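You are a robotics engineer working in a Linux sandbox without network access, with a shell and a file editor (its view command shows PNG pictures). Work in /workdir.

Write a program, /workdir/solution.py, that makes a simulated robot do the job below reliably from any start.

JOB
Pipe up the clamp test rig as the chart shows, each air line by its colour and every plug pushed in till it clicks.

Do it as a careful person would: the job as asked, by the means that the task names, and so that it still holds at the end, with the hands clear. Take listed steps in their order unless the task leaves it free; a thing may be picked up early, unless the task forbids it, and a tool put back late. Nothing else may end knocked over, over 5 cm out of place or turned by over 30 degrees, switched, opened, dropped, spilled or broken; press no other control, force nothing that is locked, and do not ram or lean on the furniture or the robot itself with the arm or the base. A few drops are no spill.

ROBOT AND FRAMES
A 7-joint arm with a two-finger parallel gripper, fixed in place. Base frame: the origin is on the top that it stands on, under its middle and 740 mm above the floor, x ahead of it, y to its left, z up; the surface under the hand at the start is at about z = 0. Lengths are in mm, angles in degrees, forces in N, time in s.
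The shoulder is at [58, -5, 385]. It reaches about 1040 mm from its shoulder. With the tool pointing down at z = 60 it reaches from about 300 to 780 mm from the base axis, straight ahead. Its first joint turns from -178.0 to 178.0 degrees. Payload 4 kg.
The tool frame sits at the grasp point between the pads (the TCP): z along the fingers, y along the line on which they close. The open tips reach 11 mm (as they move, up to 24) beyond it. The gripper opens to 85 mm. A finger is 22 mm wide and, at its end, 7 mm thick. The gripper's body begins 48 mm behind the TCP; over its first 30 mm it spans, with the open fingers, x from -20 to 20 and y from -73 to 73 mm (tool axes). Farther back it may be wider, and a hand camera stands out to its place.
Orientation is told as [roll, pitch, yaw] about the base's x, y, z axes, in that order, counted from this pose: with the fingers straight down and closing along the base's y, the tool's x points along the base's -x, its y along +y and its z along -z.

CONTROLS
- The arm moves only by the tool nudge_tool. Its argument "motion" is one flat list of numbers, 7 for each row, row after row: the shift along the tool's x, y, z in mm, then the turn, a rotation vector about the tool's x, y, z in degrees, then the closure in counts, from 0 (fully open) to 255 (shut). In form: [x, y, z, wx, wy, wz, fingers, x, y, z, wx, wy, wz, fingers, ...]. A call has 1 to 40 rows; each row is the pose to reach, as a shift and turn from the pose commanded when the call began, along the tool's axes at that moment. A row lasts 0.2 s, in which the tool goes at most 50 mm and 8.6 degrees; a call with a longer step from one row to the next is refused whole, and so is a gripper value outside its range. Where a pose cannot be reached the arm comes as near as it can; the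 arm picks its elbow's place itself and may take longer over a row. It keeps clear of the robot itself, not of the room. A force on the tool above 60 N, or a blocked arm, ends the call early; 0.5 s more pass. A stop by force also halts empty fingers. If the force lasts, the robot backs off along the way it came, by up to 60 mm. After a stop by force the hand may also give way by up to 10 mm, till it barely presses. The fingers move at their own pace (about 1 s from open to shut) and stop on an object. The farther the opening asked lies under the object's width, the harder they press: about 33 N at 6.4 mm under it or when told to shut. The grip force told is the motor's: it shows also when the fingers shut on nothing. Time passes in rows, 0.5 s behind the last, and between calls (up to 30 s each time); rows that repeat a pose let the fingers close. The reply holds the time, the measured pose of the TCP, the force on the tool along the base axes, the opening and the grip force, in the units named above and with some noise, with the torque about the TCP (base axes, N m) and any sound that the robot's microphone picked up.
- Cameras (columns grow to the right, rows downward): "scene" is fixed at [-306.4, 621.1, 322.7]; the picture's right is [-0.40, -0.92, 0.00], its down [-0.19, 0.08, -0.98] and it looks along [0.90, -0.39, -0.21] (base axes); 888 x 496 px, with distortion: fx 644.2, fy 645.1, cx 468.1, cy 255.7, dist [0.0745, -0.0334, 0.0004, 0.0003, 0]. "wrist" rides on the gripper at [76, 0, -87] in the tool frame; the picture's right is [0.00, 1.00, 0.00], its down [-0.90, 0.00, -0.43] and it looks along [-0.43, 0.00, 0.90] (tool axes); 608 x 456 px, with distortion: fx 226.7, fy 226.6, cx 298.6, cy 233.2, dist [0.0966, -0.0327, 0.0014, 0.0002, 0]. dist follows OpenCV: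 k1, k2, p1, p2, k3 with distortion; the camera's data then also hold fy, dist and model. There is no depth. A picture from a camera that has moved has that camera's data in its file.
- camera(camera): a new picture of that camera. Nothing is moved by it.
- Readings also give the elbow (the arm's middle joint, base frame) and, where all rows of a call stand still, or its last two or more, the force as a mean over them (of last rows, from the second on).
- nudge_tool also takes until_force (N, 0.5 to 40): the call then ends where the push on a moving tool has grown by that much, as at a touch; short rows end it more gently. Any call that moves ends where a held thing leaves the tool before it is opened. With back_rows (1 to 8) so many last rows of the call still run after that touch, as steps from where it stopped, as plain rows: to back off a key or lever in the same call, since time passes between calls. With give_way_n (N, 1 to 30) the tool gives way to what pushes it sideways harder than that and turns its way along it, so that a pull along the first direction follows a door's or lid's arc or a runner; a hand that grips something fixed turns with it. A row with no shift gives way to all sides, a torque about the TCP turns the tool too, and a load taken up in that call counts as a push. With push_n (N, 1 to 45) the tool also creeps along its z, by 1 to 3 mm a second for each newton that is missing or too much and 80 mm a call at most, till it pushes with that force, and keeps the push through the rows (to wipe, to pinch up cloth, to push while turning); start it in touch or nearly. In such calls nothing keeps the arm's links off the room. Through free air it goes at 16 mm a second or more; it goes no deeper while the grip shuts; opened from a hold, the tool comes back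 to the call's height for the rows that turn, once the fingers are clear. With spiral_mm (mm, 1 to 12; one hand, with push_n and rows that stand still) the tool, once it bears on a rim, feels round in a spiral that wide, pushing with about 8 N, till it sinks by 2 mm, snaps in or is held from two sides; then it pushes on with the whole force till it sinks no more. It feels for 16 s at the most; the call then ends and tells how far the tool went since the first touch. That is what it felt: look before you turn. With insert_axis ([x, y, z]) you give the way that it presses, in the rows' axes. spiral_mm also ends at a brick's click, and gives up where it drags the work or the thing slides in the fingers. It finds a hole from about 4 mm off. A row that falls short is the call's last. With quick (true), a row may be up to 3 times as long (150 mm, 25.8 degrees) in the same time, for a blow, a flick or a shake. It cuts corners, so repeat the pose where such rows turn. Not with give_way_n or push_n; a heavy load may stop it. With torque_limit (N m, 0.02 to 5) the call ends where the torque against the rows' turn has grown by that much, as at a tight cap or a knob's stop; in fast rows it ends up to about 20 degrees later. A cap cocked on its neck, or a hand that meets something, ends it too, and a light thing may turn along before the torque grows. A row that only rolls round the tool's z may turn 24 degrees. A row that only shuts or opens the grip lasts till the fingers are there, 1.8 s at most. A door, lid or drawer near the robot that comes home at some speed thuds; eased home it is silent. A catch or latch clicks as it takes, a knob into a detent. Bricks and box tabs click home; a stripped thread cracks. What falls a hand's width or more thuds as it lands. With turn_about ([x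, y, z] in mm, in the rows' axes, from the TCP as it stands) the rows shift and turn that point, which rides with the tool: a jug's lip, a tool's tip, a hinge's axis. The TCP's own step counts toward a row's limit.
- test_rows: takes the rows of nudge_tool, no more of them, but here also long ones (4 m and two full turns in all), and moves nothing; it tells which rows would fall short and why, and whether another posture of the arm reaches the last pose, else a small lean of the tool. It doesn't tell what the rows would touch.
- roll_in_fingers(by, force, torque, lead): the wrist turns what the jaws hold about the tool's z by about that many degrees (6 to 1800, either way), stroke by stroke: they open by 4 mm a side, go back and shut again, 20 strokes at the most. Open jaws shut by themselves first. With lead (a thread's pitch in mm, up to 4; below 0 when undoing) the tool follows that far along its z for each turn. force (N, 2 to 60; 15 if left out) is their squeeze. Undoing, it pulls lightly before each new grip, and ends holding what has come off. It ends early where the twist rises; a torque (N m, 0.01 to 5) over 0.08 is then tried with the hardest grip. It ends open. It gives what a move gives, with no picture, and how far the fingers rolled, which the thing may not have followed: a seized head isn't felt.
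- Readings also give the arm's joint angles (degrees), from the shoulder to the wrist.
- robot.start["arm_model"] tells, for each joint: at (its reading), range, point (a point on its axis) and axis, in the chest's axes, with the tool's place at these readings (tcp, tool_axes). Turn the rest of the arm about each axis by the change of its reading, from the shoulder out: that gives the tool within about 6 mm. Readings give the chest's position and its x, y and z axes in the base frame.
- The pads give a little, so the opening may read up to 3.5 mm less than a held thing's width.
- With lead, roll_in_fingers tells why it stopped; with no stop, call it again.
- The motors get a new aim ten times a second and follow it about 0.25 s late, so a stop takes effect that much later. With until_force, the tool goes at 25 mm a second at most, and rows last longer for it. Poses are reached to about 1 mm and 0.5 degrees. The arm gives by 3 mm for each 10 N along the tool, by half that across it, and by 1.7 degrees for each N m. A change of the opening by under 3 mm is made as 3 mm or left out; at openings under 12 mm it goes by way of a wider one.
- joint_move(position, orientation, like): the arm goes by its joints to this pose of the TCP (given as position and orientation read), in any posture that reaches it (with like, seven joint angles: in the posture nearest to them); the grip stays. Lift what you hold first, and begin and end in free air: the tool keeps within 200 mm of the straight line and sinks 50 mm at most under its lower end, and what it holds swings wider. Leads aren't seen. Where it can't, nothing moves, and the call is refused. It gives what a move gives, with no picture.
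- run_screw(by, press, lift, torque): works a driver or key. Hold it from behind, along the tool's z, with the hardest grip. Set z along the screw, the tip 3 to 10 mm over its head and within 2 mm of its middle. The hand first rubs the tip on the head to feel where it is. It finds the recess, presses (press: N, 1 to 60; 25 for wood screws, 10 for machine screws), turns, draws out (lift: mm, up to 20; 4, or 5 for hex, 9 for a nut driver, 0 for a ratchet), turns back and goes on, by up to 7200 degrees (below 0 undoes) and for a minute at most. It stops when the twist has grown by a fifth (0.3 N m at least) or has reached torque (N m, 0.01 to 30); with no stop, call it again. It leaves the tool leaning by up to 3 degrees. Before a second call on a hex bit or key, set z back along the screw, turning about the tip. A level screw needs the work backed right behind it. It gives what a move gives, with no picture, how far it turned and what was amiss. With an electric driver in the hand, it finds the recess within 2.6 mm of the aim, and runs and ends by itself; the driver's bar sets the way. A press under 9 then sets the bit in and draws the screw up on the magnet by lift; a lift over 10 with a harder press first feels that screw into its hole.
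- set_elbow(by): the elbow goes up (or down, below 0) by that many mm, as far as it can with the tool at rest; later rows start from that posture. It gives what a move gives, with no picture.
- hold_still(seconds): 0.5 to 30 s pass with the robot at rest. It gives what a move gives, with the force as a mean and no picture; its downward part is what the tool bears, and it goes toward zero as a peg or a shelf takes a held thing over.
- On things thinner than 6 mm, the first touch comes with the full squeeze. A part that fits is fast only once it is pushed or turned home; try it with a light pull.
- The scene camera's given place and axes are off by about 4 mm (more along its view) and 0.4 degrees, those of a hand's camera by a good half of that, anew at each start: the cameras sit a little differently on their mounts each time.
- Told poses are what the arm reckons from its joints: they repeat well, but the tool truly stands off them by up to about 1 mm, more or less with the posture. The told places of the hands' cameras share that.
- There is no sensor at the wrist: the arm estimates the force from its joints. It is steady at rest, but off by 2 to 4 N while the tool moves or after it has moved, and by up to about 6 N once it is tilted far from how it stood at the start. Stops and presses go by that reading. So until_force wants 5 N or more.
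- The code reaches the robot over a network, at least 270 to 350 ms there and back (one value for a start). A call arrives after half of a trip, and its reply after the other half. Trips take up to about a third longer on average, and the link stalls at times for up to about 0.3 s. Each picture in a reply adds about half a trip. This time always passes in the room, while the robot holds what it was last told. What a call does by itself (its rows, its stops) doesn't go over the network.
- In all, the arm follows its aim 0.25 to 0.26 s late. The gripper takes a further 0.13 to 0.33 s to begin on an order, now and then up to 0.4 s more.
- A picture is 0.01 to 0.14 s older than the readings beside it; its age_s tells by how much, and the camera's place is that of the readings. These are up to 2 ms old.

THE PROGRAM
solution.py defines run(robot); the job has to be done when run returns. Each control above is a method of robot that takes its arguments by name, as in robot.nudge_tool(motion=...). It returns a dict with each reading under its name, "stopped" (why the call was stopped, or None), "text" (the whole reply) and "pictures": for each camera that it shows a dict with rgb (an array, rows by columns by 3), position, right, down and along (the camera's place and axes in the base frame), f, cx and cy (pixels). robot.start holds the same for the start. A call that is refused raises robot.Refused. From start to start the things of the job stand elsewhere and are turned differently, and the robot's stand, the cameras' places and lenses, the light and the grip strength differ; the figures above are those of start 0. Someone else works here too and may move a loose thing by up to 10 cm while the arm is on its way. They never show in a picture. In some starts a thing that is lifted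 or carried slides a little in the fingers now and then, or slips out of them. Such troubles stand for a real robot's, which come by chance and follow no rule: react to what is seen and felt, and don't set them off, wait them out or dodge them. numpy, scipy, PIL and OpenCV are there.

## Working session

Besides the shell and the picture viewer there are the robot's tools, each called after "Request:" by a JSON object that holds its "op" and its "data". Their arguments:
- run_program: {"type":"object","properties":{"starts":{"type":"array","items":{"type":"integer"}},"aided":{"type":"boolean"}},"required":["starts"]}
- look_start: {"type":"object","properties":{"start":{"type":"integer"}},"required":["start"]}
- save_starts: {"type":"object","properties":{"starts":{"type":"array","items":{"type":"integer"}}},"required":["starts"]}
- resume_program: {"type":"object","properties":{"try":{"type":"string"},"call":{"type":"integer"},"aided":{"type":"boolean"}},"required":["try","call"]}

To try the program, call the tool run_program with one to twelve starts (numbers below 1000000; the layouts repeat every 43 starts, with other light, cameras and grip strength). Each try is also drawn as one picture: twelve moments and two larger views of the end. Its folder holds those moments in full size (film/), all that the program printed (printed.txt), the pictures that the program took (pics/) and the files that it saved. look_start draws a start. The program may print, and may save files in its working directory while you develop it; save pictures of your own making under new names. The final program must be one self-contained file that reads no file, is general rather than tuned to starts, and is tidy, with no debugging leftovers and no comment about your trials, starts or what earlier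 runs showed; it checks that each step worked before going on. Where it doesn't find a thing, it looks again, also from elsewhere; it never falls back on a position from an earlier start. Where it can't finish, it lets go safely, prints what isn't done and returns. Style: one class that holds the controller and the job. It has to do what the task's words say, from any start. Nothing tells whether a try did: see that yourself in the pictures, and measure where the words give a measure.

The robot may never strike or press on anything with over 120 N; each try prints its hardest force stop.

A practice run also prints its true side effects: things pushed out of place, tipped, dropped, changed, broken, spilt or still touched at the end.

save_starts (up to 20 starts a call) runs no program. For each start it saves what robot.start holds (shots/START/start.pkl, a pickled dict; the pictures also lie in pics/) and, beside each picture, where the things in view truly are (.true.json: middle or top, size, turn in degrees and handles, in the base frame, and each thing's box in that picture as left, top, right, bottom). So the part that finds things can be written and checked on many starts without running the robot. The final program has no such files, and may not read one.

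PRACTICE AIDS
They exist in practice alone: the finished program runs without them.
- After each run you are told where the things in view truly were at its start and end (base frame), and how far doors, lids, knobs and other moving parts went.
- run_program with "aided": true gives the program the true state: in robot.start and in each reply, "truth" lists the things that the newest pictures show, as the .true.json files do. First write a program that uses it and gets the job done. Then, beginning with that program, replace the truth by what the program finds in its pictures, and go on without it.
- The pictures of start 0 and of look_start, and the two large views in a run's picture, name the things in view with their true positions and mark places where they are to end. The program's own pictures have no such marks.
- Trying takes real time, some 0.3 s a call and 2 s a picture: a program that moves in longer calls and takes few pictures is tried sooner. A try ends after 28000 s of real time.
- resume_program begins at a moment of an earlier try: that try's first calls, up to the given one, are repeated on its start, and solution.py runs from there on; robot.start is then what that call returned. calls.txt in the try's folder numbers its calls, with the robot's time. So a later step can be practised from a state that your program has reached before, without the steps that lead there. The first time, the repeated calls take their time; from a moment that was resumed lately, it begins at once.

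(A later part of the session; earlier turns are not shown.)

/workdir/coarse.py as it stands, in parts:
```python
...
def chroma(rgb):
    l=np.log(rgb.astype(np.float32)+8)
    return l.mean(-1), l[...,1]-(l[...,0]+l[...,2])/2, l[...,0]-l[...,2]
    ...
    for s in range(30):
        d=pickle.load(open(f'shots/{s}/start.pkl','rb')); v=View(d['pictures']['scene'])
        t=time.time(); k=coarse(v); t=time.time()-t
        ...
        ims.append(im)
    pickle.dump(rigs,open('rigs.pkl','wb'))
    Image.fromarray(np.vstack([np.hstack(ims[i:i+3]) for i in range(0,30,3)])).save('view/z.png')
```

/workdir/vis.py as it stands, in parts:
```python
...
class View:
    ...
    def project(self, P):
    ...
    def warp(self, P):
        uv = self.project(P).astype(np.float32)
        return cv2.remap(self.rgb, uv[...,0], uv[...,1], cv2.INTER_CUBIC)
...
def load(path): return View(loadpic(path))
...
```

View /workdir/view/z.png

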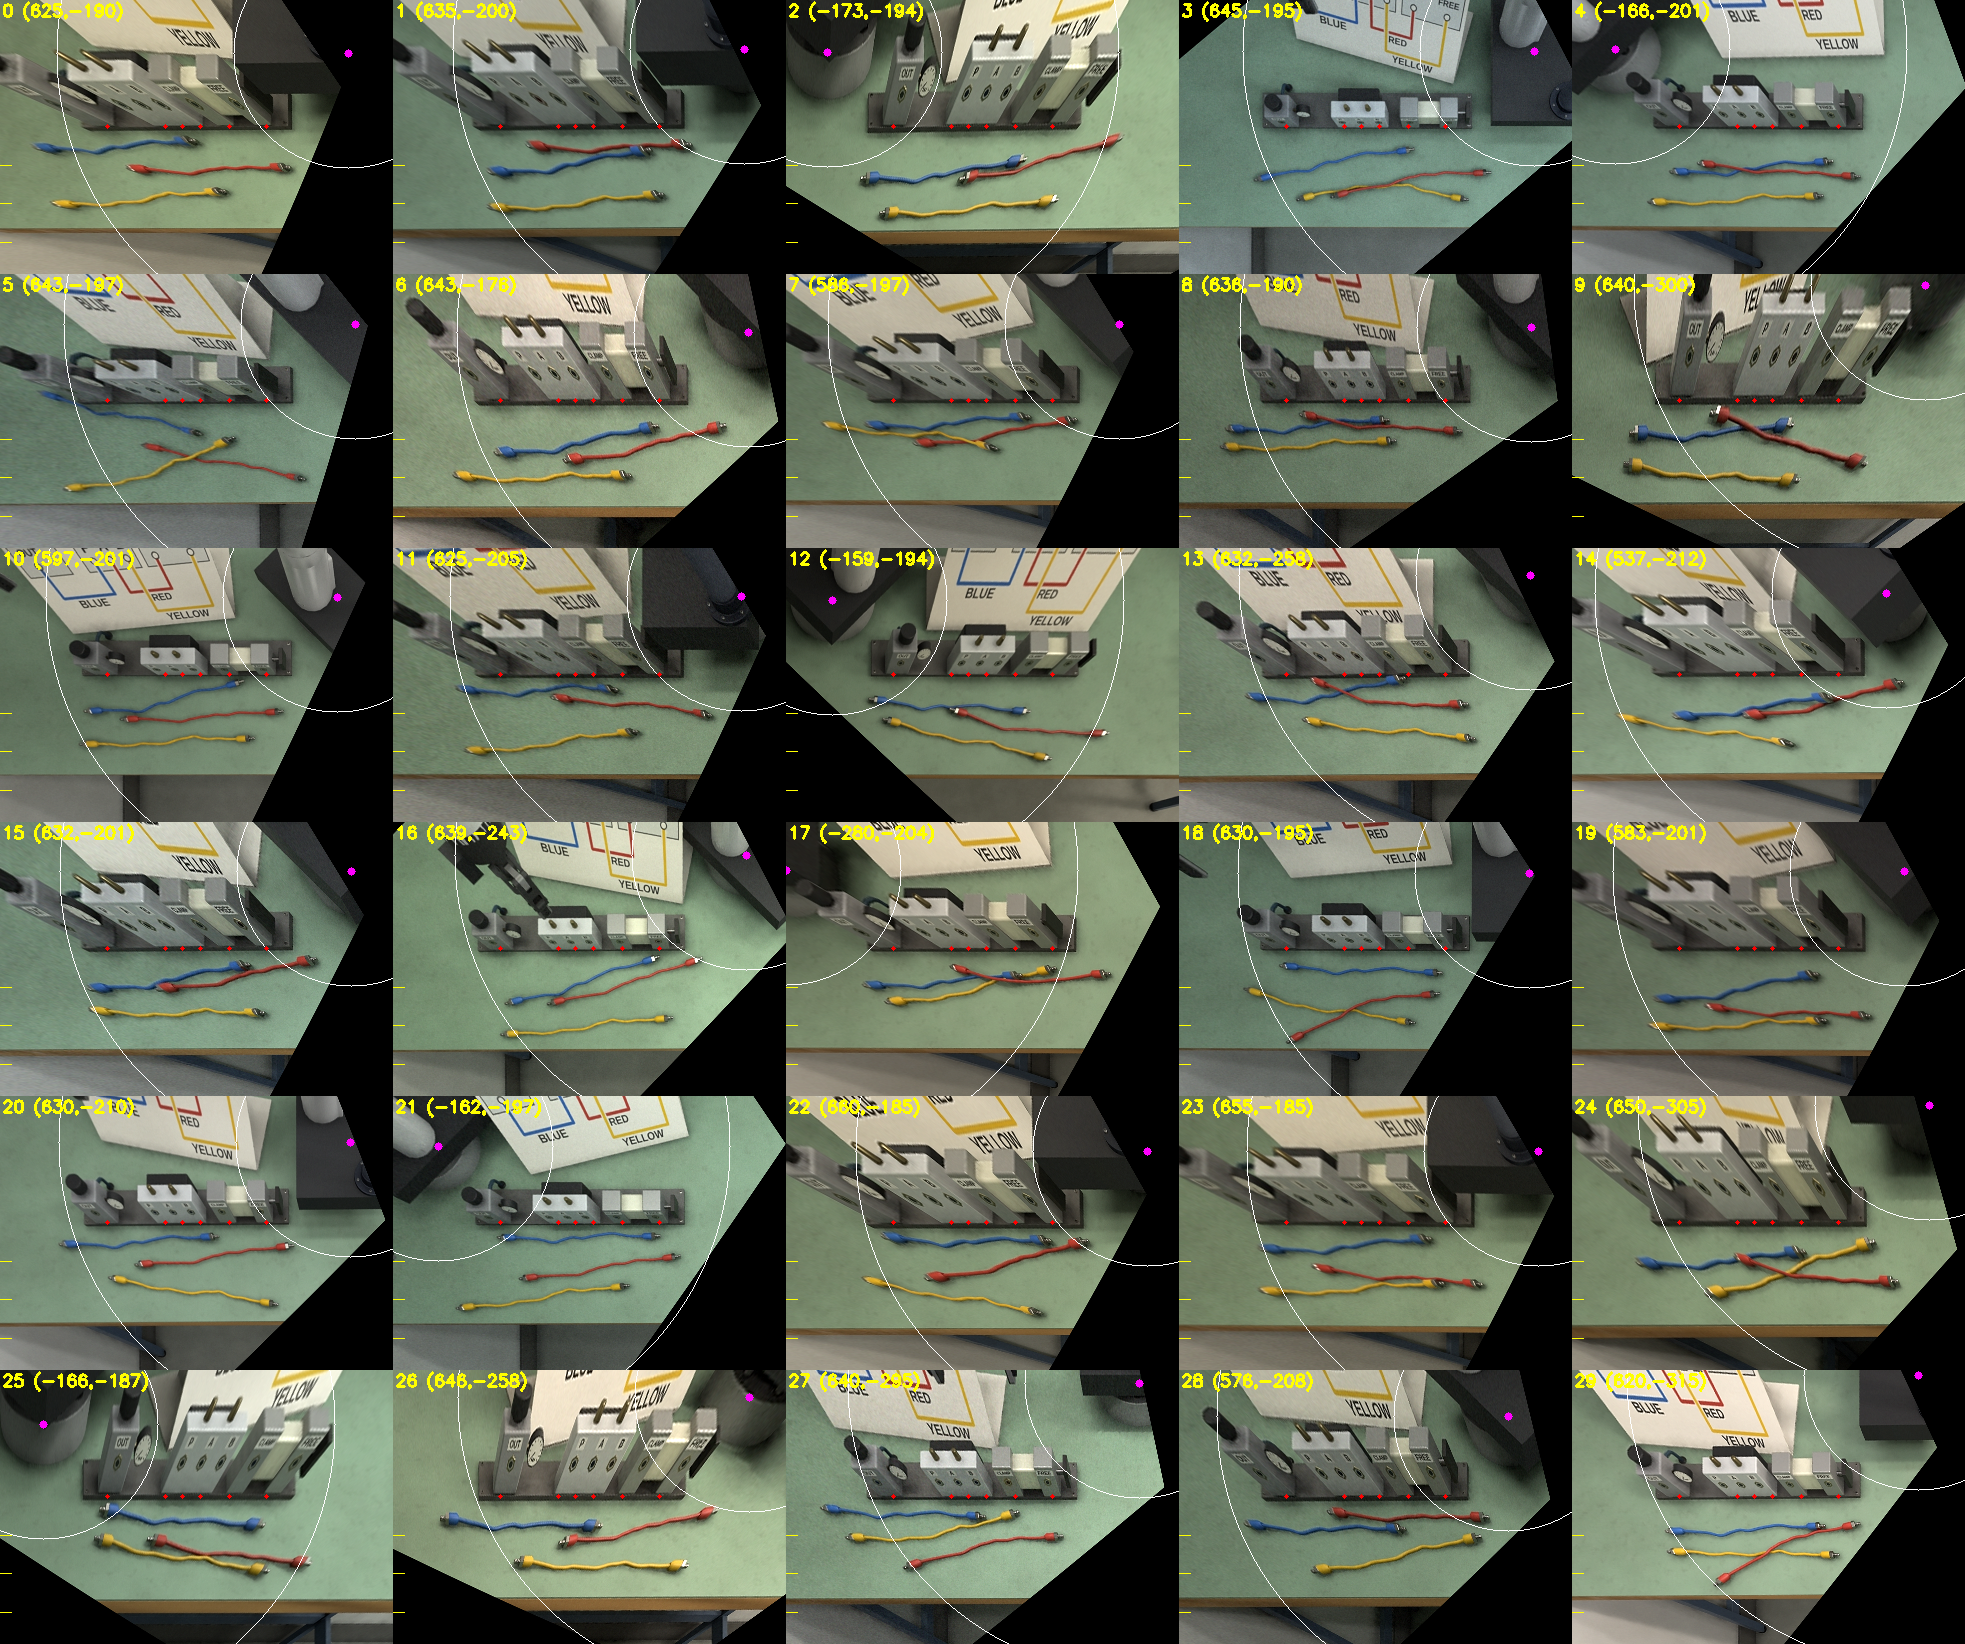

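```bash
cd /workdir; cat > base.py <<'EOF'
import numpy as np, cv2
from scipy.spatial.transform import Rotation as Rot

DOWN = np.diag([-1.0, 1.0, -1.0])
Z = np.array([0, 0, 1.0])
def wrap(a): return (a+180)%360-180
def heading(v): return np.degrees(np.arctan2(v[1], v[0]))
def hand(yaw, lean=0.0, roll=0.0):
    return Rot.from_euler('ZYX',[yaw-180,-lean,roll],degrees=True).as_matrix()@DOWN

class Base:
    def __init__(self, robot):
        self.robot = robot
        self.grip = 0
        self.take(robot.start)
    def take(self, r):
        self.r = r
        self.p = np.array(r['position'], float)
        roll,pitch,yaw=r['orientation']
        j=r['joint angles']
        near=heading(self.p)+j[6]+j[4]*np.cos(np.radians(j[5]))
        self.a=np.array([near+wrap(yaw+180-near),-pitch,roll])
        self.R = hand(*self.a)
        return r
    def go(self, *way, grip=None, step=40, turn=7, hold=0, **kw):
        if grip is not None: self.grip = grip
        p,a=self.p,self.a; poses=[]
        for w in way:
            q=np.array(w[0],float); b=a.copy()
            if len(w)>1: b=np.array([heading(q)+wrap(w[1]-heading(q)), *(list(w[2:])+[0,0])[:2]])
            n=int(max(1,np.ceil(np.linalg.norm(q-p)/step),np.ceil(np.linalg.norm(b-a)/turn)))
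            poses+=[(p+(q-p)*k/n,a+(b-a)*k/n) for k in range(1,n+1)]
            p,a=q,b
        poses+=[poses[-1]]*hold
        for i in range(0,len(poses),22):
            rows=[[*(self.R.T@(p-self.p)),*Rot.from_matrix(self.R.T@hand(*a)).as_rotvec(degrees=True),self.grip] for p,a in poses[i:i+22]]
            r = self.take(self.robot.nudge_tool(motion=[float(v) for row in rows for v in row], **kw))
            extra={k:v for k,v in r.items() if k not in ('text','time','position','orientation','ft_force','ft_torque','gripper_width','gripper_force','joint angles','elbow','chest position','chest axes','truth','pictures',"joints allow a turn about the tool's z of") and v is not None and not k.startswith('stopped ')}
            print('GO', np.round(p,1), np.round(a), kw, '| t',r['time'],r['position'],np.round(self.a,1),'F',r['ft_force'],'w',r['gripper_width'],'J',np.round(r['joint angles']).astype(int),extra)
            if r['stopped']: break
        return r
EOF
cat base.py > solution.py; cat >> solution.py <<'EOF'
O=np.array([635.7,200,0]); S=np.array([-1.,0,0]); N=np.array([0,1.,0])
def W(s,n,z): return O+s*S+n*N+z*Z
def plugs(robot, colour, cam='scene'):
    t=robot.camera(camera=cam)['truth']
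    out=[]
    line=[x for x in t if x['name']==colour+' air line'][0]
    for x in t:
        if x['name']==colour+' air plug':
            c=np.array(x['centre']); a=np.radians(x['yaw']+90); d=np.array([np.cos(a),np.sin(a),0])
            e=min((np.array(k) for k in line['corners']), key=lambda k:np.linalg.norm(k-c))
            if d@(c-e)<0: d=-d
            out.append((c,d)); print('  PLUG',colour,'s,n,z',(c-O)@S,(c-O)@N,c[2],'dir',np.round([d@S,d@N],2),'tilt',x['tilt'])
    return out

def pick(b, c, d, roll=0):
    g=c-7*d; yaw=heading(-d); z=hand(yaw,0,roll)[:,2]
    depth=(c[2]-1-20*abs(np.sin(np.radians(roll))))/np.cos(np.radians(roll))
    h=23.8-depth
    b.go(([*b.p[:2],max(b.p[2],140)],),(g-130*z,yaw,0,roll),(g-(h+20)*z,yaw,0,roll),grip=178)
    b.go((g-h*z,yaw,0,roll),step=8,until_force=8)
    b.go((b.p,), grip=255, hold=1)
    b.go((b.p-70*z,),step=20)
    b.robot.camera(camera='wrist')
    return h

def insert(b, s, h, colour):
    b.go((W(s,31+25,100),90),(W(s,31+8,45+h),90),step=20)
    b.go((W(s,31+5,45+h),90),step=3)
    b.robot.camera(camera='wrist')
    for n in (30,26,22,19,17,15,13,11,9):
        r=b.go((W(s,n,45+h),90),step=2,until_force=22,hold=2) if n==30 else b.take(b.robot.nudge_tool(motion=[-(last-n),0,0,0,0,0,255]*3))
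        last=n; print('   push',n,(b.p-O)@N,r['ft_force'],r.get('mean force'),r.get('heard'),r['stopped'])
        if r['stopped'] or 'heard' in r or r['ft_force'][1]>24: break
    b.robot.camera(camera='wrist')
    b.go((b.p,), grip=170, hold=1)
    b.go((b.p+[0,3,80],))
    plugs(b.robot,colour)

def run(robot):
    b = Base(robot)
    b.go(([520, 300, 340],))
    for colour,s1,s2,roll,top in (('blue',0,150.2,17,400),('red',195.2,317.3,0,400),('yellow',240.2,413.4,0,430)):
        c,d=min(plugs(robot,colour), key=lambda p:p[0][0])
        h=pick(b,c,d,roll)
        mid=c-100*d; mid[1]=max(mid[1],300)
        b.go(([*mid[:2],top],heading(-d)),step=30)
        plugs(robot,colour)
        land=s1+270+(top-400)
        b.go((W(land,70,top),90),step=30)
        plugs(robot,colour)
        b.go((W(land-20,70,top-70),90),step=20)
        plugs(robot,colour)
        b.go((W(land-140,70,top-160),90),step=20)
        plugs(robot,colour)
        b.go((W(s1+20,60,120),90),step=20)
        insert(b,s1,h,colour)
        c,d=min(plugs(robot,colour), key=lambda p:p[0][2])
        h=pick(b,c,d)
        b.go((W(s2+60,90,120),90),step=25)
        insert(b,s2,h,colour)
    b.go((W(200,100,280),90))
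    robot.camera(camera='wrist')
EOF
```

```text
(no output)
```

Request:
{"op": "run_program", "data": {"starts": [0], "aided": true}}

```text
start 0: the program ran to its end; ended at 248 s after 161 calls; force stops 1, the hardest at 60 N; side effects: al yellow a on the floor; al yellow b on the floor; picture: runs/007_start0/film.png
truly, at the start (base frame, mm): blue air line middle [608.0, 245.0, 4.0]; blue air plug middle [795.0, 253.0, 8.0], turned -88.0 degrees; blue air plug middle [421.0, 237.0, 8.0], turned -88.0 degrees; red air line middle [365.0, 306.0, 4.0]; red air plug middle [552.0, 308.0, 8.0], turned -90.0 degrees; red air plug middle [178.0, 305.0, 8.0], turned -90.0 degrees; yellow air line middle [546.0, 382.0, 4.0]; yellow air plug middle [748.0, 398.0, 8.0], turned -86.0 degrees; yellow air plug middle [345.0, 366.0, 8.0], turned -86.0 degrees; piping chart middle [454.0, -87.0, 133.0], turned 174.0 degrees
truly, at the end (base frame, mm): blue air line middle [629.0, 391.0, 6.0]; blue air plug middle [621.0, 517.0, -109.0], turned -99.0 degrees; blue air plug middle [635.0, 215.0, 45.0], turned 0.0 degrees; red air line middle [385.0, 308.0, 31.0]; red air plug middle [318.0, 210.0, 45.0], turned -178.0 degrees; red air plug middle [440.0, 210.0, 45.0], turned 0.0 degrees; yellow air line middle [131.0, 552.0, -732.0]; yellow air plug middle [135.0, 753.0, -732.0], turned -4.0 degrees; piping chart middle [454.0, -87.0, 133.0], turned 174.0 degrees
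w's line, as far along as the tool got", 'stops so far': '1, the hardest at 60 N'}
GO [368.3 336.3  29.8] [102.  -0.  -0.] {} | t 222.7 [367.0, 335.4, 29.8] [102.1  -0.   -0.4] F [-1.2, -4.5, 3.4] w 15.7 J [ 51  54   5 104 -12  22  65] {'mean force': [-0.6, -3.27, 2.72], 'stops so far': '1, the hardest at 60 N'}
GO [367.  335.4  99.8] [102.  -0.  -0.] {} | t 224.3 [368.3, 336.1, 99.5] [102.  -0.   0.] F [0.5, -0.8, -1.7] w 15.7 J [ 52  45   7 105 -10  30  64] {'stops so far': '1, the hardest at 60 N'}
GO [162.3 290.  120. ] [90.  0.  0.] {} | t 227.4 [162.1, 291.0, 120.5] [89.9 -0.1  0. ] F [0.2, -1.7, -0.2] w 15.7 J [ 77  34   9 133 -20  15  40] {'stops so far': '1, the hardest at 60 N'}
GO [222.3 239.   58.8] [90.  0.  0.] {} | t 229.6 [221.6, 238.9, 58.3] [89.9 -0.1 -0.1] F [-0.5, -2.2, 1.1] w 15.7 J [ 55  45  -1 137 -16  -2  51] {'stops so far': '1, the hardest at 60 N'}
GO [222.3 236.   58.8] [90.  0.  0.] {} | t 230.8 [223.0, 236.6, 58.0] [89.9 -0.1 -0.1] F [0.4, -1.3, 0.1] w 15.7 J [ 54  45  -1 137 -16  -2  51] {'stops so far': '1, the hardest at 60 N'}
GO [222.3 230.   58.8] [90.  0.  0.] {'until_force': 22} | t 233.3 [222.0, 230.3, 59.7] [90.  -0.   0.3] F [-0.5, -0.6, -1.1] w 15.7 J [ 54  45  -1 138 -16  -3  51] {'mean force': [-0.66, -0.66, -1.09], 'stops so far': '1, the hardest at 60 N'}
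   push 30 30.30000000000001 [-0.5, -0.6, -1.1] [-0.66, -0.66, -1.09] None None
   push 26 30.099999999999994 [-2.3, 5.6, -1.1] [-2.27, 5.41, -0.97] None None
   push 22 30.0 [-3.5, 11.9, -1.5] [-3.61, 11.83, -1.5] None None
   push 19 29.900000000000006 [-5.2, 18.1, -1.3] [-5.04, 17.95, -1.78] None None
   push 17 29.80000000000001 [-6.2, 21.6, -1.7] [-6.31, 21.43, -1.74] None None
   push 15 29.69999999999999 [-7.3, 26.3, -2.6] [-7.36, 25.86, -2.64] None None
GO [222.7 229.7  60.6] [90. -2.  0.] {} | t 242.8 [222.5, 229.7, 60.4] [90.5 -1.9  0.4] F [0.3, -1.1, 0.7] w 28.4 J [ 51  45  -4 140 -14  -7  51] {'mean force': [0.33, -0.78, 0.64], 'heard': 'thud', 'stops so far': '1, the hardest at 60 N'}
GO [222.5 232.7 140.4] [90. -2.  0.] {} | t 244.3 [222.8, 220.4, 140.1] [89.9 -0.   0.1] F [-0.6, -1.9, -1.1] w 28.4 J [ 58  28   6 138 -13  14  50] {'heard': 'thud', 'stops so far': '1, the hardest at 60 N'}
  PLUG yellow s,n,z 500.70000000000005 553.0 -732.0 dir [-0.07  1.  ] tilt 90
GO [435.7 300.  280. ] [90.  0.  0.] {} | t 247.0 [434.3, 302.0, 279.2] [90.4  0.2  0. ] F [-0.6, -1.0, 1.3] w 28.4 J [47 30 12 91 -7 60 58] {'stops so far': '1, the hardest at 60 N'}
```

```bash
cd /workdir; grep -E "PLUG|push|stopped|heard" runs/007_start0/printed.txt | sed -E 's/([0-9]\.[0-9])[0-9]{5,}/\1/g' | cut -c1-210 | head -110
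```

```text
  PLUG blue s,n,z -159.2 53.0 8.0 dir [-1.    0.03] tilt 90
  PLUG blue s,n,z 214.7 37.0 8.0 dir [ 1.   -0.03] tilt 90
  PLUG blue s,n,z 8.7 30.0 67.0 dir [ 0.02 -1.  ] tilt 12
  PLUG blue s,n,z 119.7 100.0 376.0 dir [ 1.   -0.03] tilt 90
  PLUG blue s,n,z 276.7 230.0 75.0 dir [ 0.98 -0.19] tilt 11
  PLUG blue s,n,z 269.7 65.0 377.0 dir [ 0.02 -1.  ] tilt 90
  PLUG blue s,n,z 157.7 207.0 23.0 dir [-1.   -0.09] tilt 26
  PLUG blue s,n,z 250.7 64.0 307.0 dir [ 0.02 -1.  ] tilt 90
  PLUG blue s,n,z 146.7 226.0 18.0 dir [ 0.92 -0.39] tilt 47
  PLUG blue s,n,z 129.7 64.0 218.0 dir [ 0.02 -1.  ] tilt 90
   push 30 29.9 [0.1, -3.5, -1.2] [0.1, -3.44, -1.33] None None
   push 26 27.5 [-1.3, 1.1, 1.7] [-1.11, 0.92, 1.23] None None
   push 22 26.0 [-1.1, 3.3, 1.6] [-1.26, 3.09, 1.53] None None
   push 19 22.6 [-1.3, 3.1, 0.2] [-1.25, 3.34, 0.28] None None
   push 17 22.1 [-1.7, 5.1, 0.0] [-1.6, 5.1, -0.11] None None
   push 15 21.6 [-1.9, 5.9, 0.1] [-1.75, 5.89, 0.24] None None
   push 13 21.0 [0.1, 7.5, -1.6] [0.03, 7.5, -1.48] None None
   push 11 20.6 [-1.1, 9.4, -1.0] [-0.78, 9.46, -1.34] None None
   push 9 20.1 [-1.3, 12.2, -0.6] [-1.28, 12.11, -0.54] None None
  PLUG blue s,n,z 11.7 320.0 -109.0 dir [0.97 0.24] tilt 24
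  PLUG blue s,n,z 0.7 15.0 45.0 dir [ 0. -1.] tilt 89
  PLUG blue s,n,z 11.7 320.0 -109.0 dir [0.97 0.24] tilt 24
  PLUG blue s,n,z 0.7 15.0 45.0 dir [ 0. -1.] tilt 89
   push 30 29.5 [0.7, -2.3, 0.1] [0.85, -2.22, 0.11] None None
   push 26 25.3 [2.9, -2.6, 1.3] [2.31, -2.08, 1.37] None None
   push 22 22.0 [0.7, -2.2, 0.1] [0.68, -2.17, 0.16] None None
   push 19 18.3 [0.0, -1.7, -1.7] [-0.15, -1.82, -1.25] None None
   push 17 17.0 [-0.3, -0.3, -1.5] [-0.04, -0.56, -1.61] None None
   push 15 14.8 [0.4, -1.4, 0.1] [0.56, -1.34, 0.08] None None
   push 13 12.5 [0.6, -2.4, 0.1] [0.66, -2.39, 0.13] None None
   push 11 10.5 [0.6, -2.2, 0.6] [0.49, -2.14, 0.57] None None
   push 9 8.9 [-0.3, -1.2, -0.3] [0.26, -1.39, -0.61] None None
  PLUG blue s,n,z 11.7 320.0 -109.0 dir [0.97 0.24] tilt 24
  PLUG blue s,n,z 0.7 15.0 45.0 dir [ 0. -1.] tilt 89
  PLUG red s,n,z 83.7 108.0 8.0 dir [-1.  0.] tilt 90
  PLUG red s,n,z 457.7 105.0 8.0 dir [1. 0.] tilt 90
  PLUG red s,n,z 156.7 129.0 104.0 dir [-0.57 -0.82] tilt 20
  PLUG red s,n,z 365.7 105.0 384.0 dir [1. 0.] tilt 90
  PLUG red s,n,z 489.7 153.0 67.0 dir [ 0.85 -0.53] tilt 10
  PLUG red s,n,z 465.7 62.0 382.0 dir [ 0.02 -1.  ] tilt 90
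  PLUG red s,n,z 469.7 163.0 23.0 dir [ 0.82 -0.57] tilt 26
  PLUG red s,n,z 445.7 61.0 313.0 dir [ 0.02 -1.  ] tilt 90
  PLUG red s,n,z 454.7 168.0 11.0 dir [ 0.74 -0.67] tilt 70
  PLUG red s,n,z 325.7 62.0 223.0 dir [ 0. -1.] tilt 90
   push 30 30.1 [0.0, -1.6, -0.2] [-0.18, -1.72, -0.55] None None
   push 26 28.5 [0.5, 1.8, -1.7] [0.35, 1.74, -1.51] None None
   push 22 25.0 [-0.5, 3.9, 1.3] [-0.46, 3.81, 1.2] None None
   push 19 24.5 [-0.3, 6.4, 0.2] [-0.23, 6.47, 0.31] None None
   push 17 23.6 [-1.1, 8.7, 2.0] [-1.22, 8.55, 2.1] None None
   push 15 22.9 [-1.8, 11.1, 1.6] [-1.81, 11.1, 1.71] None None
   push 13 22.5 [-1.2, 12.3, 1.1] [-1.28, 12.22, 1.06] None None
   push 11 18.5 [-3.4, 10.4, 0.4] [-2.84, 11.73, 0.65] snap None
  PLUG red s,n,z 444.7 213.0 8.0 dir [1.   0.07] tilt 90
  PLUG red s,n,z 195.7 10.0 45.0 dir [ 0.02 -1.  ] tilt 89
  PLUG red s,n,z 444.7 213.0 8.0 dir [1.   0.07] tilt 90
  PLUG red s,n,z 195.7 10.0 45.0 dir [ 0.02 -1.  ] tilt 89
   push 30 31.3 [-0.4, 2.3, 1.4] [-0.76, 1.75, 1.25] None None
   push 26 27.8 [-0.7, 4.0, 4.4] [-0.77, 4.27, 4.43] None None
   push 22 24.1 [-1.5, 4.1, 1.9] [-1.17, 3.95, 1.84] None None
   push 19 23.3 [-2.9, 7.9, 3.5] [-2.67, 7.7, 3.36] None None
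   push 17 22.8 [-3.8, 10.2, 3.7] [-3.58, 9.92, 3.11] None None
   push 15 22.1 [-4.9, 13.2, 4.2] [-4.79, 13.1, 4.12] None None
   push 13 21.8 [-5.1, 14.3, 3.9] [-5.01, 14.3, 3.93] None None
   push 11 17.6 [-1.8, 11.4, 0.7] [-2.0, 11.24, 1.25] snap None
  PLUG red s,n,z 317.7 10.0 45.0 dir [ 0.02 -1.  ] tilt 90
  PLUG red s,n,z 195.7 10.0 45.0 dir [ 0.02 -1.  ] tilt 90
  PLUG yellow s,n,z -112.2 198.0 8.0 dir [-1.    0.07] tilt 90
  PLUG yellow s,n,z 290.7 166.0 8.0 dir [ 1.   -0.09] tilt 90
GO [352.  366.6  24.8] [5. 0. 0.] {'until_force': 8} | t 172.5 [352.4, 365.8, 29.8] [ 4.9 -0.   0.3] F [-0.7, -2.6, 2.7] w 25.1 J [ 62  56  17 102 -32  27 -19] {'stopped': "stopped in row 3: the force on the to
  PLUG yellow s,n,z -0.2 181.0 85.0 dir [-0.62 -0.79] tilt 15
  PLUG yellow s,n,z 197.7 174.0 407.0 dir [ 0.99 -0.1 ] tilt 91
  PLUG yellow s,n,z 534.7 202.0 66.0 dir [-0.75  0.66] tilt 3
  PLUG yellow s,n,z 540.7 61.0 404.0 dir [ 0. -1.] tilt 90
  PLUG yellow s,n,z 501.7 255.0 14.0 dir [-0.75  0.66] tilt 16
  PLUG yellow s,n,z 520.7 63.0 337.0 dir [ 0. -1.] tilt 90
  PLUG yellow s,n,z 401.7 62.0 246.0 dir [ 0. -1.] tilt 90
GO [395.5 239.   61.8] [90.  0.  0.] {} | t 192.7 [377.8, 259.1, 117.6] [89.7 -0.   0.1] F [0.3, -2.3, 0.7] w 0.0 J [ 47  40  12 114 -16  27  66] {'stopped': 'stopped in row 1: the held thing left the tool; the
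   push 30 29.1 [-0.4, -0.3, -1.4] [-0.68, 0.11, -1.39] None None
   push 26 26.0 [-0.9, -1.7, -1.3] [-1.0, -1.79, -1.19] None None
   push 22 21.6 [-0.4, -1.0, 0.2] [-0.51, -1.42, 0.02] None None
   push 19 18.5 [0.0, -2.2, 0.3] [-0.12, -2.07, 0.3] None None
   push 17 16.0 [0.5, -0.7, -0.5] [0.67, -0.83, 0.25] None None
   push 15 14.5 [1.3, -1.0, -1.4] [1.05, -0.76, -1.19] None None
   push 13 13.0 [0.8, 0.4, -0.5] [0.74, -0.14, -0.65] None None
   push 11 13.0 [0.5, 3.9, -1.1] [0.44, 3.82, -0.99] None None
   push 9 13.0 [0.1, 7.6, -1.7] [0.13, 7.55, -1.63] None None
GO [395.  215.8 141.9] [90.  0.  0.] {} | t 215.3 [395.4, 212.1, 91.1] [90.2 -0.   0.2] F [0.2, -1.9, 0.6] w 28.1 J [ 38  43   8 117 -14  21  71] {'stopped': 'stopped in row 3: the force on the tool passed its 
  PLUG yellow s,n,z 265.7 130.0 11.0 dir [-0.21 -0.98] tilt 87
  PLUG yellow s,n,z 265.7 130.0 11.0 dir [-0.21 -0.98] tilt 87
GO [368.5 336.8  24.8] [102.   0.   0.] {'until_force': 8} | t 220.9 [368.3, 336.3, 29.8] [ 1.02e+02 -1.00e-01 -1.00e-01] F [0.5, -2.4, 1.4] w 25.1 J [ 51  54   5 104 -12  22  65] {'stopped': "stopped in row 3:
   push 30 30.3 [-0.5, -0.6, -1.1] [-0.66, -0.66, -1.09] None None
   push 26 30.0 [-2.3, 5.6, -1.1] [-2.27, 5.41, -0.97] None None
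   push 22 30.0 [-3.5, 11.9, -1.5] [-3.61, 11.83, -1.5] None None
   push 19 29.9 [-5.2, 18.1, -1.3] [-5.04, 17.95, -1.78] None None
   push 17 29.8 [-6.2, 21.6, -1.7] [-6.31, 21.43, -1.74] None None
   push 15 29.6 [-7.3, 26.3, -2.6] [-7.36, 25.86, -2.64] None None
GO [222.7 229.7  60.6] [90. -2.  0.] {} | t 242.8 [222.5, 229.7, 60.4] [90.5 -1.9  0.4] F [0.3, -1.1, 0.7] w 28.4 J [ 51  45  -4 140 -14  -7  51] {'mean force': [0.33, -0.78, 0.64], 'heard': 'thud', 'stops so f
GO [222.5 232.7 140.4] [90. -2.  0.] {} | t 244.3 [222.8, 220.4, 140.1] [89.9 -0.   0.1] F [-0.6, -1.9, -1.1] w 28.4 J [ 58  28   6 138 -13  14  50] {'heard': 'thud', 'stops so far': '1, the hardest at 60 N'}
  PLUG yellow s,n,z 500.7 553.0 -732.0 dir [-0.07  1.  ] tilt 90
```

View /workdir/runs/007_start0/film.png

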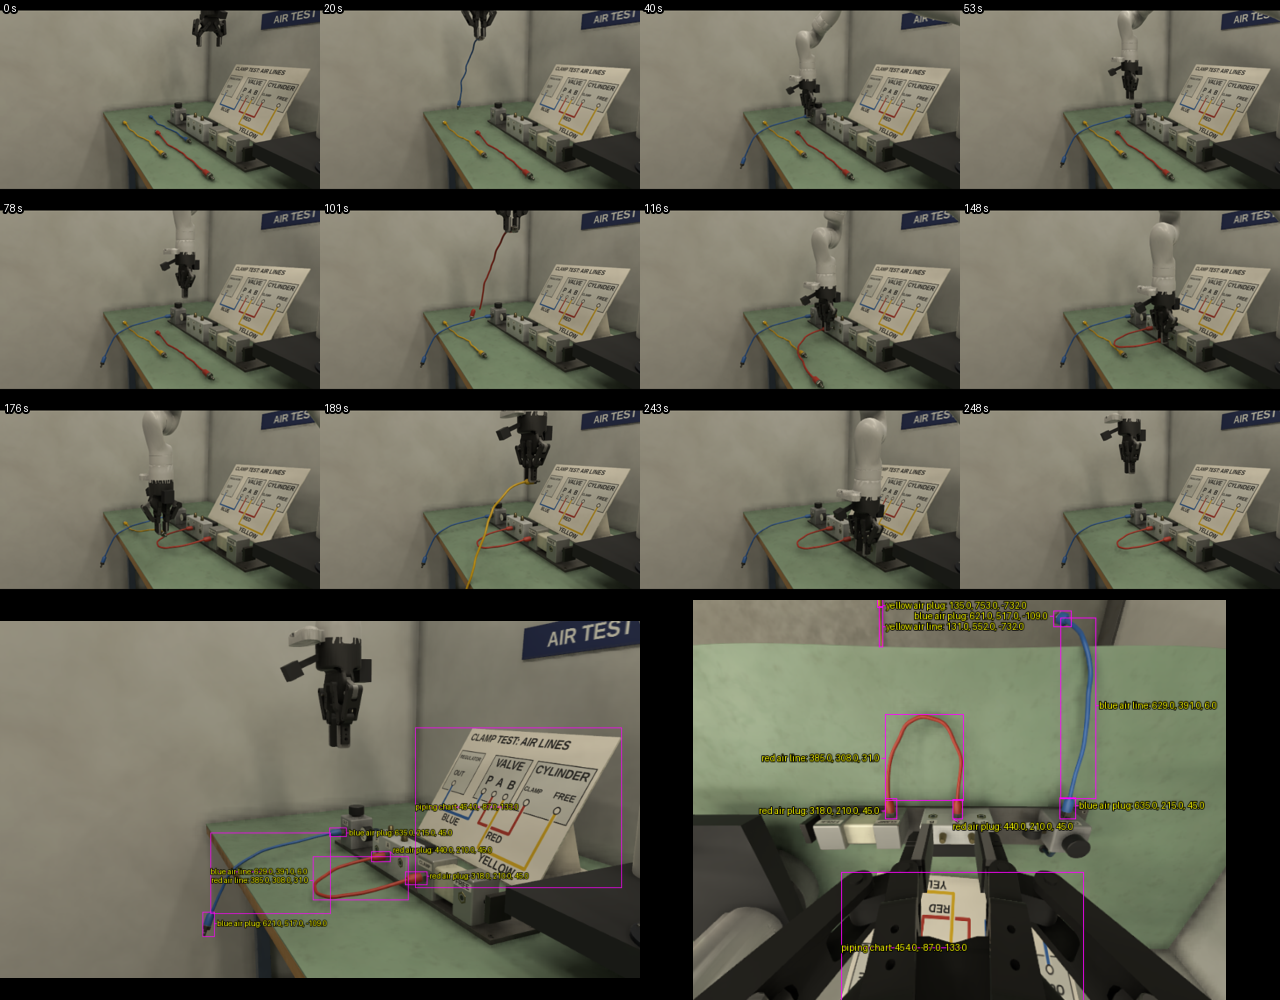

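```bash
cd /workdir; python3 - <<'EOF'
s=open('base.py').read()
s=s.replace("            print('GO'","            if extra.keys()-{'mean force','stops so far'} or np.linalg.norm(self.p-poses[min(i+21,len(poses)-1)][0])>4: print('GO'")
s+='''
O=np.array([635.7,200,0]); S=np.array([-1.,0,0]); N=np.array([0,1.,0])
def W(s,n,z): return O+s*S+n*N+z*Z
def plugs(robot, colour, tag='', cam='scene'):
    t=robot.camera(camera=cam)['truth']
    out=[]
    line=[x for x in t if x['name']==colour+' air line'][0]
    txt=''
    for x in t:
        if x['name']==colour+' air plug':
            c=np.array(x['centre']); a=np.radians(x['yaw']+90); d=np.array([np.cos(a),np.sin(a),0])
            e=min((np.array(k) for k in line['corners']), key=lambda k:np.linalg.norm(k-c))
            if d@(c-e)<0: d=-d
            out.append((c,d)); txt+=' | %4.0f %4.0f %4.0f dir %4.0f tilt %d'%((c-O)@S,(c-O)@N,c[2],np.degrees(np.arctan2(d@N,d@S)),x['tilt'])
    print('  PLUG',colour,tag,txt)
    return out

def pick(b, c, d, roll=0):
    g=c-7*d; yaw=heading(-d); z=hand(yaw,0,roll)[:,2]
    depth=(c[2]-1-20*abs(np.sin(np.radians(roll))))/np.cos(np.radians(roll))
    h=23.8-depth
    b.go(([*b.p[:2],max(b.p[2],140)],),(g-130*z,yaw,0,roll),(g-(h+20)*z,yaw,0,roll),grip=178)
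    b.go((g-h*z,yaw,0,roll),step=8,until_force=8)
    b.go((b.p,), grip=255, hold=1)
    b.go((b.p-25*z,),step=20)
    return h

def drop(b,p,yaw):
    b.go((p+[0,0,25],yaw),(p,yaw),step=20)
    b.go((b.p,), grip=178, hold=1)
    b.go((b.p+[0,0,80],))

def insert(b, s, h, colour):
    b.go((W(s,31+6,45+h),90),step=10)
    b.go((W(s,31+4,45+h),90),step=3)
    plugs(b.robot,colour,'before')
    r=b.go((W(s,0,45+h),90),step=3,until_force=22)
    print('   push',(b.p-O)@N,r['ft_force'],r.get('mean force'),r.get('heard'),r['stopped'])
    b.go((b.p,), grip=170, hold=1)
    b.go((b.p+[0,3,80],))
    plugs(b.robot,colour,'after')
'''
open('base.py','w').write(s)
EOF
cat base.py > solution.py; cat >> solution.py <<'EOF'
def run(robot):
    b = Base(robot)
    b.go(([520, 300, 340],))
    # blue: drag to the right, near the rig, then left plug to OUT
    c,d=min(plugs(robot,'blue'), key=lambda p:p[0][0])
    h=pick(b,c,d,17)
    b.go((W(260,65,50),0),step=20)
    drop(b,W(385,65,h+8),0)
    c,d=max(plugs(robot,'blue','dragged'), key=lambda p:p[0][0])
    h=pick(b,c,d)
    plugs(robot,'blue','picked')
    b.go((W(-60,50,62),180),step=15)
    plugs(robot,'blue','pulled')
    b.go((W(-35,45,62),150),step=10,turn=5)
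    plugs(robot,'blue','150')
    b.go((W(-15,42,62),120),step=10,turn=5)
    plugs(robot,'blue','120')
    insert(b,0,h,'blue')
    robot.hold_still(seconds=20)
    plugs(robot,'blue','waited')
    b.go((W(200,100,280),90))
    robot.camera(camera='wrist')
    # red: left plug to A
    c,d=max(plugs(robot,'red'), key=lambda p:p[0][0])
    c,d=min(plugs(robot,'blue'), key=lambda p:p[0][2])
    h=pick(b,c,d)
    b.go((W(200,80,75),45),step=15,turn=5)
    insert(b,150.2,h,'blue')
    c,d=min(plugs(robot,'red'), key=lambda p:p[0][0])
    h=pick(b,c,d)
    drop(b,W(620,100,h+8),0)
    c,d=max(plugs(robot,'red','dragged'), key=lambda p:p[0][0])
    h=pick(b,c,d)
    b.go((W(200,80,80),180),step=15)
    plugs(robot,'red','pulled')
    b.go((W(190,50,80),135),step=10,turn=5)
    plugs(robot,'red','135')
    insert(b,195.2,h,'red')
    robot.hold_still(seconds=20)
    plugs(robot,'red','waited')
    b.go((W(250,100,280),90))
    robot.camera(camera='wrist')
EOF
```

```text
(no output)
```

Request:
{"op": "run_program", "data": {"starts": [0], "aided": true}}

```text
start 0: the program ran to its end; ended at 176 s after 79 calls; force stops 2, the hardest at 60 N; side effects: none; picture: runs/008_start0/film.png
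truly, at the start (base frame, mm): blue air line middle [608.0, 245.0, 4.0]; blue air plug middle [795.0, 253.0, 8.0], turned -88.0 degrees; blue air plug middle [421.0, 237.0, 8.0], turned -88.0 degrees; red air line middle [365.0, 306.0, 4.0]; red air plug middle [552.0, 308.0, 8.0], turned -90.0 degrees; red air plug middle [178.0, 305.0, 8.0], turned -90.0 degrees; yellow air line middle [546.0, 382.0, 4.0]; yellow air plug middle [748.0, 398.0, 8.0], turned -86.0 degrees; yellow air plug middle [345.0, 366.0, 8.0], turned -86.0 degrees; piping chart middle [454.0, -87.0, 133.0], turned 174.0 degrees
truly, at the end (base frame, mm): blue air line middle [431.0, 259.0, 4.0]; blue air plug middle [617.0, 248.0, 8.0], turned -94.0 degrees; blue air plug middle [244.0, 265.0, 8.0], turned -91.0 degrees; red air line middle [340.0, 327.0, 18.0]; red air plug middle [440.0, 210.0, 45.0], turned 179.0 degrees; red air plug middle [165.0, 349.0, 8.0], turned -83.0 degrees; yellow air line middle [546.0, 382.0, 4.0]; yellow air plug middle [748.0, 398.0, 8.0], turned -86.0 degrees; yellow air plug middle [345.0, 366.0, 8.0], turned -86.0 degrees; piping chart middle [454.0, -87.0, 133.0], turned 174.0 degrees
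  PLUG red   |   84  108    8 dir  180 tilt 90 |  458  105    8 dir    0 tilt 90
  PLUG blue   |   19   48    8 dir -176 tilt 90 |  392   65    8 dir    1 tilt 90
GO [610.  248.5  24.8] [176.   0.   0.] {'until_force': 8} | t 85.0 [609.8, 250.4, 43.3] [ 1.76e+02 -1.00e-01  0.00e+00] F [-0.3, -0.6, 0.1] w 24.8 J [  4  74 -47  69  54  59 120] {'stopped': "stopped in row 2: the force on the tool changed by as much as was asked; the commanded pose now lies on the row's line, as far along as the tool got"}
  PLUG blue before  |   19   48    8 dir -176 tilt 90 |  392   65    8 dir    1 tilt 90
GO [485.5 200.   61.8] [90.  0.  0.] {'until_force': 22} | t 102.7 [484.9, 213.1, 62.9] [90.1 -0.4  0.3] F [-0.4, 15.5, -1.0] w 0.0 J [ 10  55 -26 101  39  33  30] {}
   push 13.099999999999994 [-0.4, 15.5, -1.0] None None None
GO [484.9 216.1 142.9] [90. -0.  0.] {} | t 106.2 [481.7, 212.0, 84.8] [90.2  0.3 -0.1] F [0.8, -2.2, -0.1] w 28.1 J [ 10  52 -27 101  38  37  32] {'stopped': 'stopped in row 3: the force on the tool passed its limit at 60 N (the readings are from after the stop); the commanded pose is now the measured one', 'stops so far': '1, the hardest at 60 N'}
  PLUG blue after  |   19   48    8 dir -176 tilt 90 |  392   65    8 dir    1 tilt 90
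  PLUG red   |   84  108    8 dir  180 tilt 90 |  458  105    8 dir    0 tilt 90
  PLUG red dragged  |  254  106    8 dir  178 tilt 90 |  628   99    8 dir    0 tilt 90
  PLUG red pulled  |  193   80   62 dir  180 tilt 90 |  561   96    8 dir    3 tilt 90
  PLUG red 135  |  186   45   62 dir -135 tilt 90 |  529  104    8 dir   -9 tilt 90
  PLUG red before  |  195   27   44 dir  -90 tilt 90 |  477  144    8 dir  -11 tilt 90
GO [440.5 200.   61.8] [90.  0.  0.] {'until_force': 22} | t 148.1 [439.7, 216.7, 63.7] [90.6 -1.8  0.2] F [-0.5, 19.9, -0.9] w 17.6 J [ 11  52 -27 109  45  28  22] {'heard': 'snap', 'stops so far': '1, the hardest at 60 N'}
   push 16.69999999999999 [-0.5, 19.9, -0.9] None snap None
GO [439.7 219.8 143.6] [91. -2.  0.] {} | t 151.5 [437.6, 211.9, 97.5] [90.2 -1.6  0.2] F [-0.4, -0.4, -0.1] w 28.1 J [  8  48 -30 110  42  32  24] {'stopped': 'stopped in row 3: the force on the tool passed its limit at 60 N (the readings are from after the stop); the commanded pose is now the measured one', 'stops so far': '2, the hardest at 60 N'}
  PLUG red after  |  196   10   45 dir  -89 tilt 89 |  471  149    8 dir   -7 tilt 90
  PLUG red waited  |  196   10   45 dir  -89 tilt 89 |  471  149    8 dir   -7 tilt 90
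```

```bash
cd /workdir; python3 - <<'EOF'
from vis import *
rigs=pickle.load(open('rigs.pkl','rb')); ims=[]
res=2.6
for s,cam in ((9,'scene'),(26,'scene'),(12,'scene'),(4,'scene'),(3,'scene'),(21,'scene'),(11,'wrist'),(9,'wrist'),(22,'wrist')):
    d=pickle.load(open(f'shots/{s}/start.pkl','rb')); v=View(d['pictures'][cam])
    x,y,th=rigs[s]; o=np.array([x,y,0]); sv=np.array([np.cos(th),np.sin(th),0]); nv=np.array([sv[1],-sv[0],0])
    A,B=np.meshgrid(np.arange(-500,1050,res),np.arange(-330,330,res))
    im=np.clip(v.warp(o+A[...,None]*sv+B[...,None]*nv+[0,0,3])*1.4,0,255).astype(np.uint8)
    b=np.array([-o@sv,-o@nv]); px=lambda p:(int((p[0]+500)/res),int((p[1]+330)/res))
    for r in (300,760): cv2.circle(im,px(b),int(r/res),(255,255,255),1)
    cv2.circle(im,px(b),4,(255,0,255),-1)
    for p in range(-400,1001,200): cv2.line(im,px((p,290)),px((p,330)),(255,255,0),1); cv2.putText(im,str(p),px((p+5,325)),0,0.4,(255,255,0))
    for n in (0,100,200): cv2.line(im,px((-500,n)),px((-470,n)),(255,255,0),1)
    cv2.putText(im,'%d (%d,%d)'%(s,*b),(2,16),0,0.55,(255,255,0),2); ims.append(im)
Image.fromarray(np.vstack([np.hstack(ims[i:i+3]) for i in range(0,9,3)])).save('view/z.png')
EOF
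```

```text
(no output)
```

View /workdir/view/z.png

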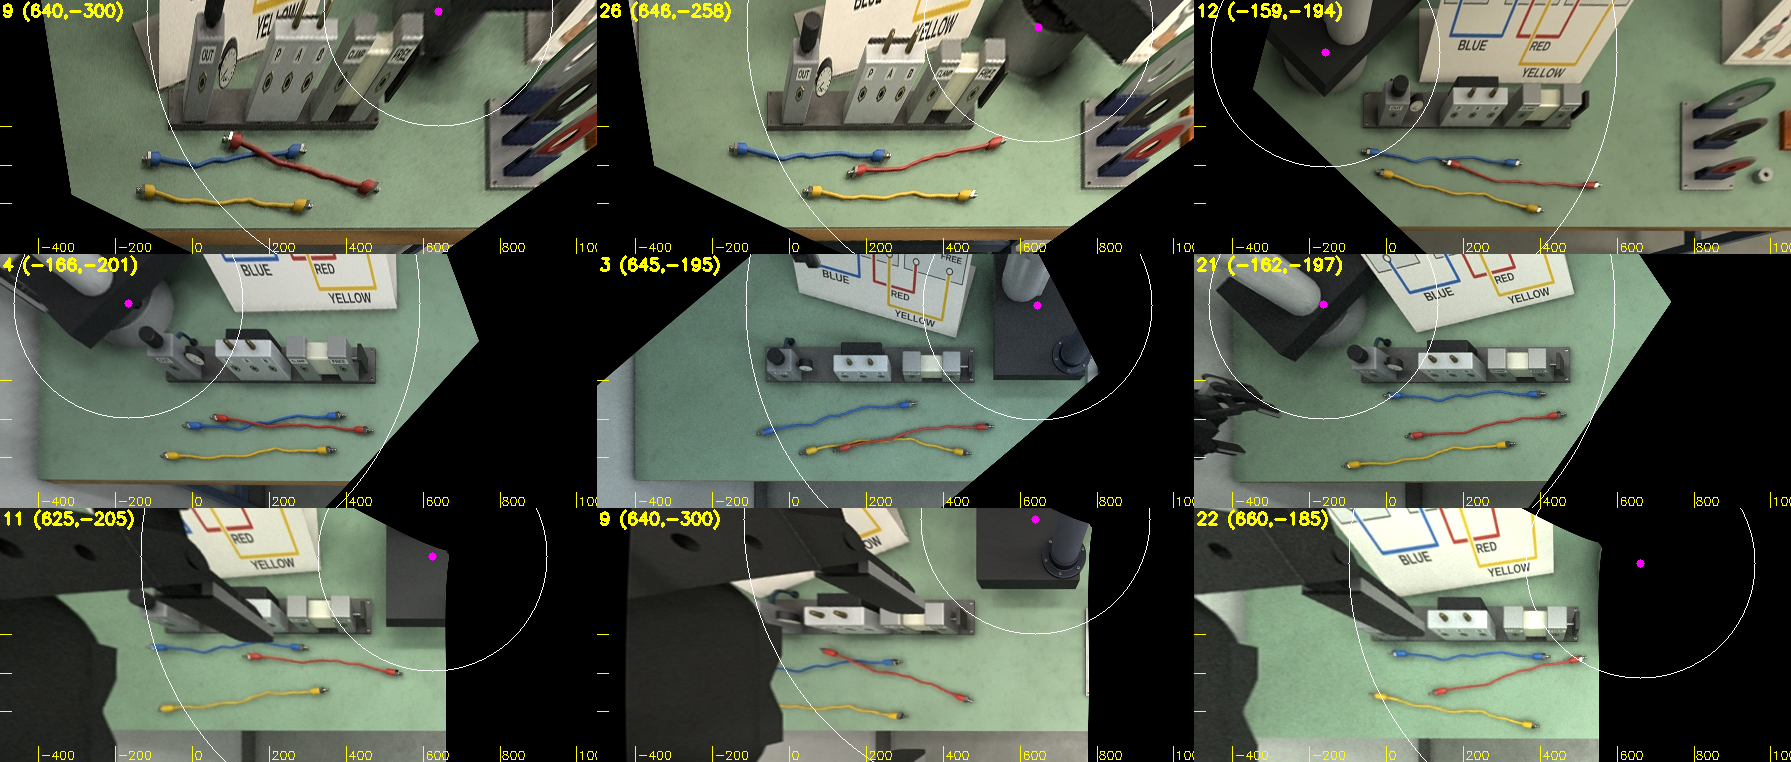

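```bash
cd /workdir; python3 - <<'EOF'
from vis import *
from coarse import chroma
np.set_printoptions(precision=2,suppress=True,linewidth=200)
rigs=pickle.load(open('rigs.pkl','rb'))
acc={'blue':[],'red':[],'yellow':[]}; B=[]
for s in range(30):
    d=pickle.load(open(f'shots/{s}/start.pkl','rb')); v=View(d['pictures']['wrist'])
    t=json.load(open(f'shots/{s}/pics/000_scene.true.json'))['things']
    x,y,th=rigs[s]; o=np.array([x,y,0]); sv=np.array([np.cos(th),np.sin(th),0]); nv=np.array([sv[1],-sv[0],0])
    A,Bn=np.meshgrid(np.arange(-100,500,5.),np.arange(30,240,5.))
    uv=v.project(o+A[...,None]*sv+Bn[...,None]*nv).reshape(-1,2); uv=uv[(uv[:,0]>0)&(uv[:,0]<607)&(uv[:,1]>0)&(uv[:,1]<262)].astype(int)
    if len(uv)<200: continue
    C=np.dstack(chroma(v.rgb)); bench=np.median(C[uv[:,1],uv[:,0]],0); B.append(bench)
    for x in t:
        if 'plug' in x['name']:
            u=v.project(np.array(x['centre'])).astype(int)
            if 12<u[0]<595 and 12<u[1]<255:
                p=(cv2.GaussianBlur(C,(0,0),1)[u[1]-10:u[1]+11,u[0]-10:u[0]+11]-bench).reshape(-1,3)
                c=x['name'].split()[0]
                k={'blue':-p[:,2],'red':p[:,2]-2*p[:,1],'yellow':p[:,2]+2*p[:,1]}[c].argmax(); acc[c].append(p[k])
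print('bench',np.percentile(B,[0,50,100],axis=0))
for c,a in acc.items(): print(c,len(a),np.percentile(a,[0,10,50,90,100],axis=0).T)
ims=[]
for s,cam in ((3,'scene'),(21,'scene'),(12,'scene'),(9,'wrist')):
    d=pickle.load(open(f'shots/{s}/start.pkl','rb')); v=View(d['pictures'][cam])
    X,Y=np.meshgrid(np.arange(-300,300,1.5),np.arange(300,-300,-1.5))
    im=np.clip(v.warp(np.stack([X,Y,np.full_like(X,100)],-1))*2.0,0,255).astype(np.uint8)
    for k in range(0,400,33): cv2.line(im,(k,0),(k,8),(255,255,0)); cv2.line(im,(0,k),(8,k),(255,255,0))
    cv2.drawMarker(im,(200,200),(255,0,255)); ims.append(im)
Image.fromarray(np.hstack(ims)).save('view/z.png')
EOF
```

```text
bench [[ 4.64  0.1  -0.11]
 [ 4.79  0.16  0.06]
 [ 5.06  0.19  0.27]]
blue 32 [[-1.18 -0.65 -0.41 -0.28 -0.27]
 [-0.16 -0.15 -0.14 -0.12 -0.11]
 [-1.09 -1.   -0.95 -0.87 -0.84]]
red 33 [[-0.9  -0.7  -0.51 -0.41 -0.32]
 [-0.53 -0.52 -0.5  -0.47 -0.46]
 [ 0.87  0.92  1.    1.06  1.12]]
yellow 29 [[-0.63 -0.51 -0.25 -0.11 -0.09]
 [ 0.24  0.3   0.33  0.36  0.39]
 [ 1.16  1.27  1.33  1.41  1.47]]
```

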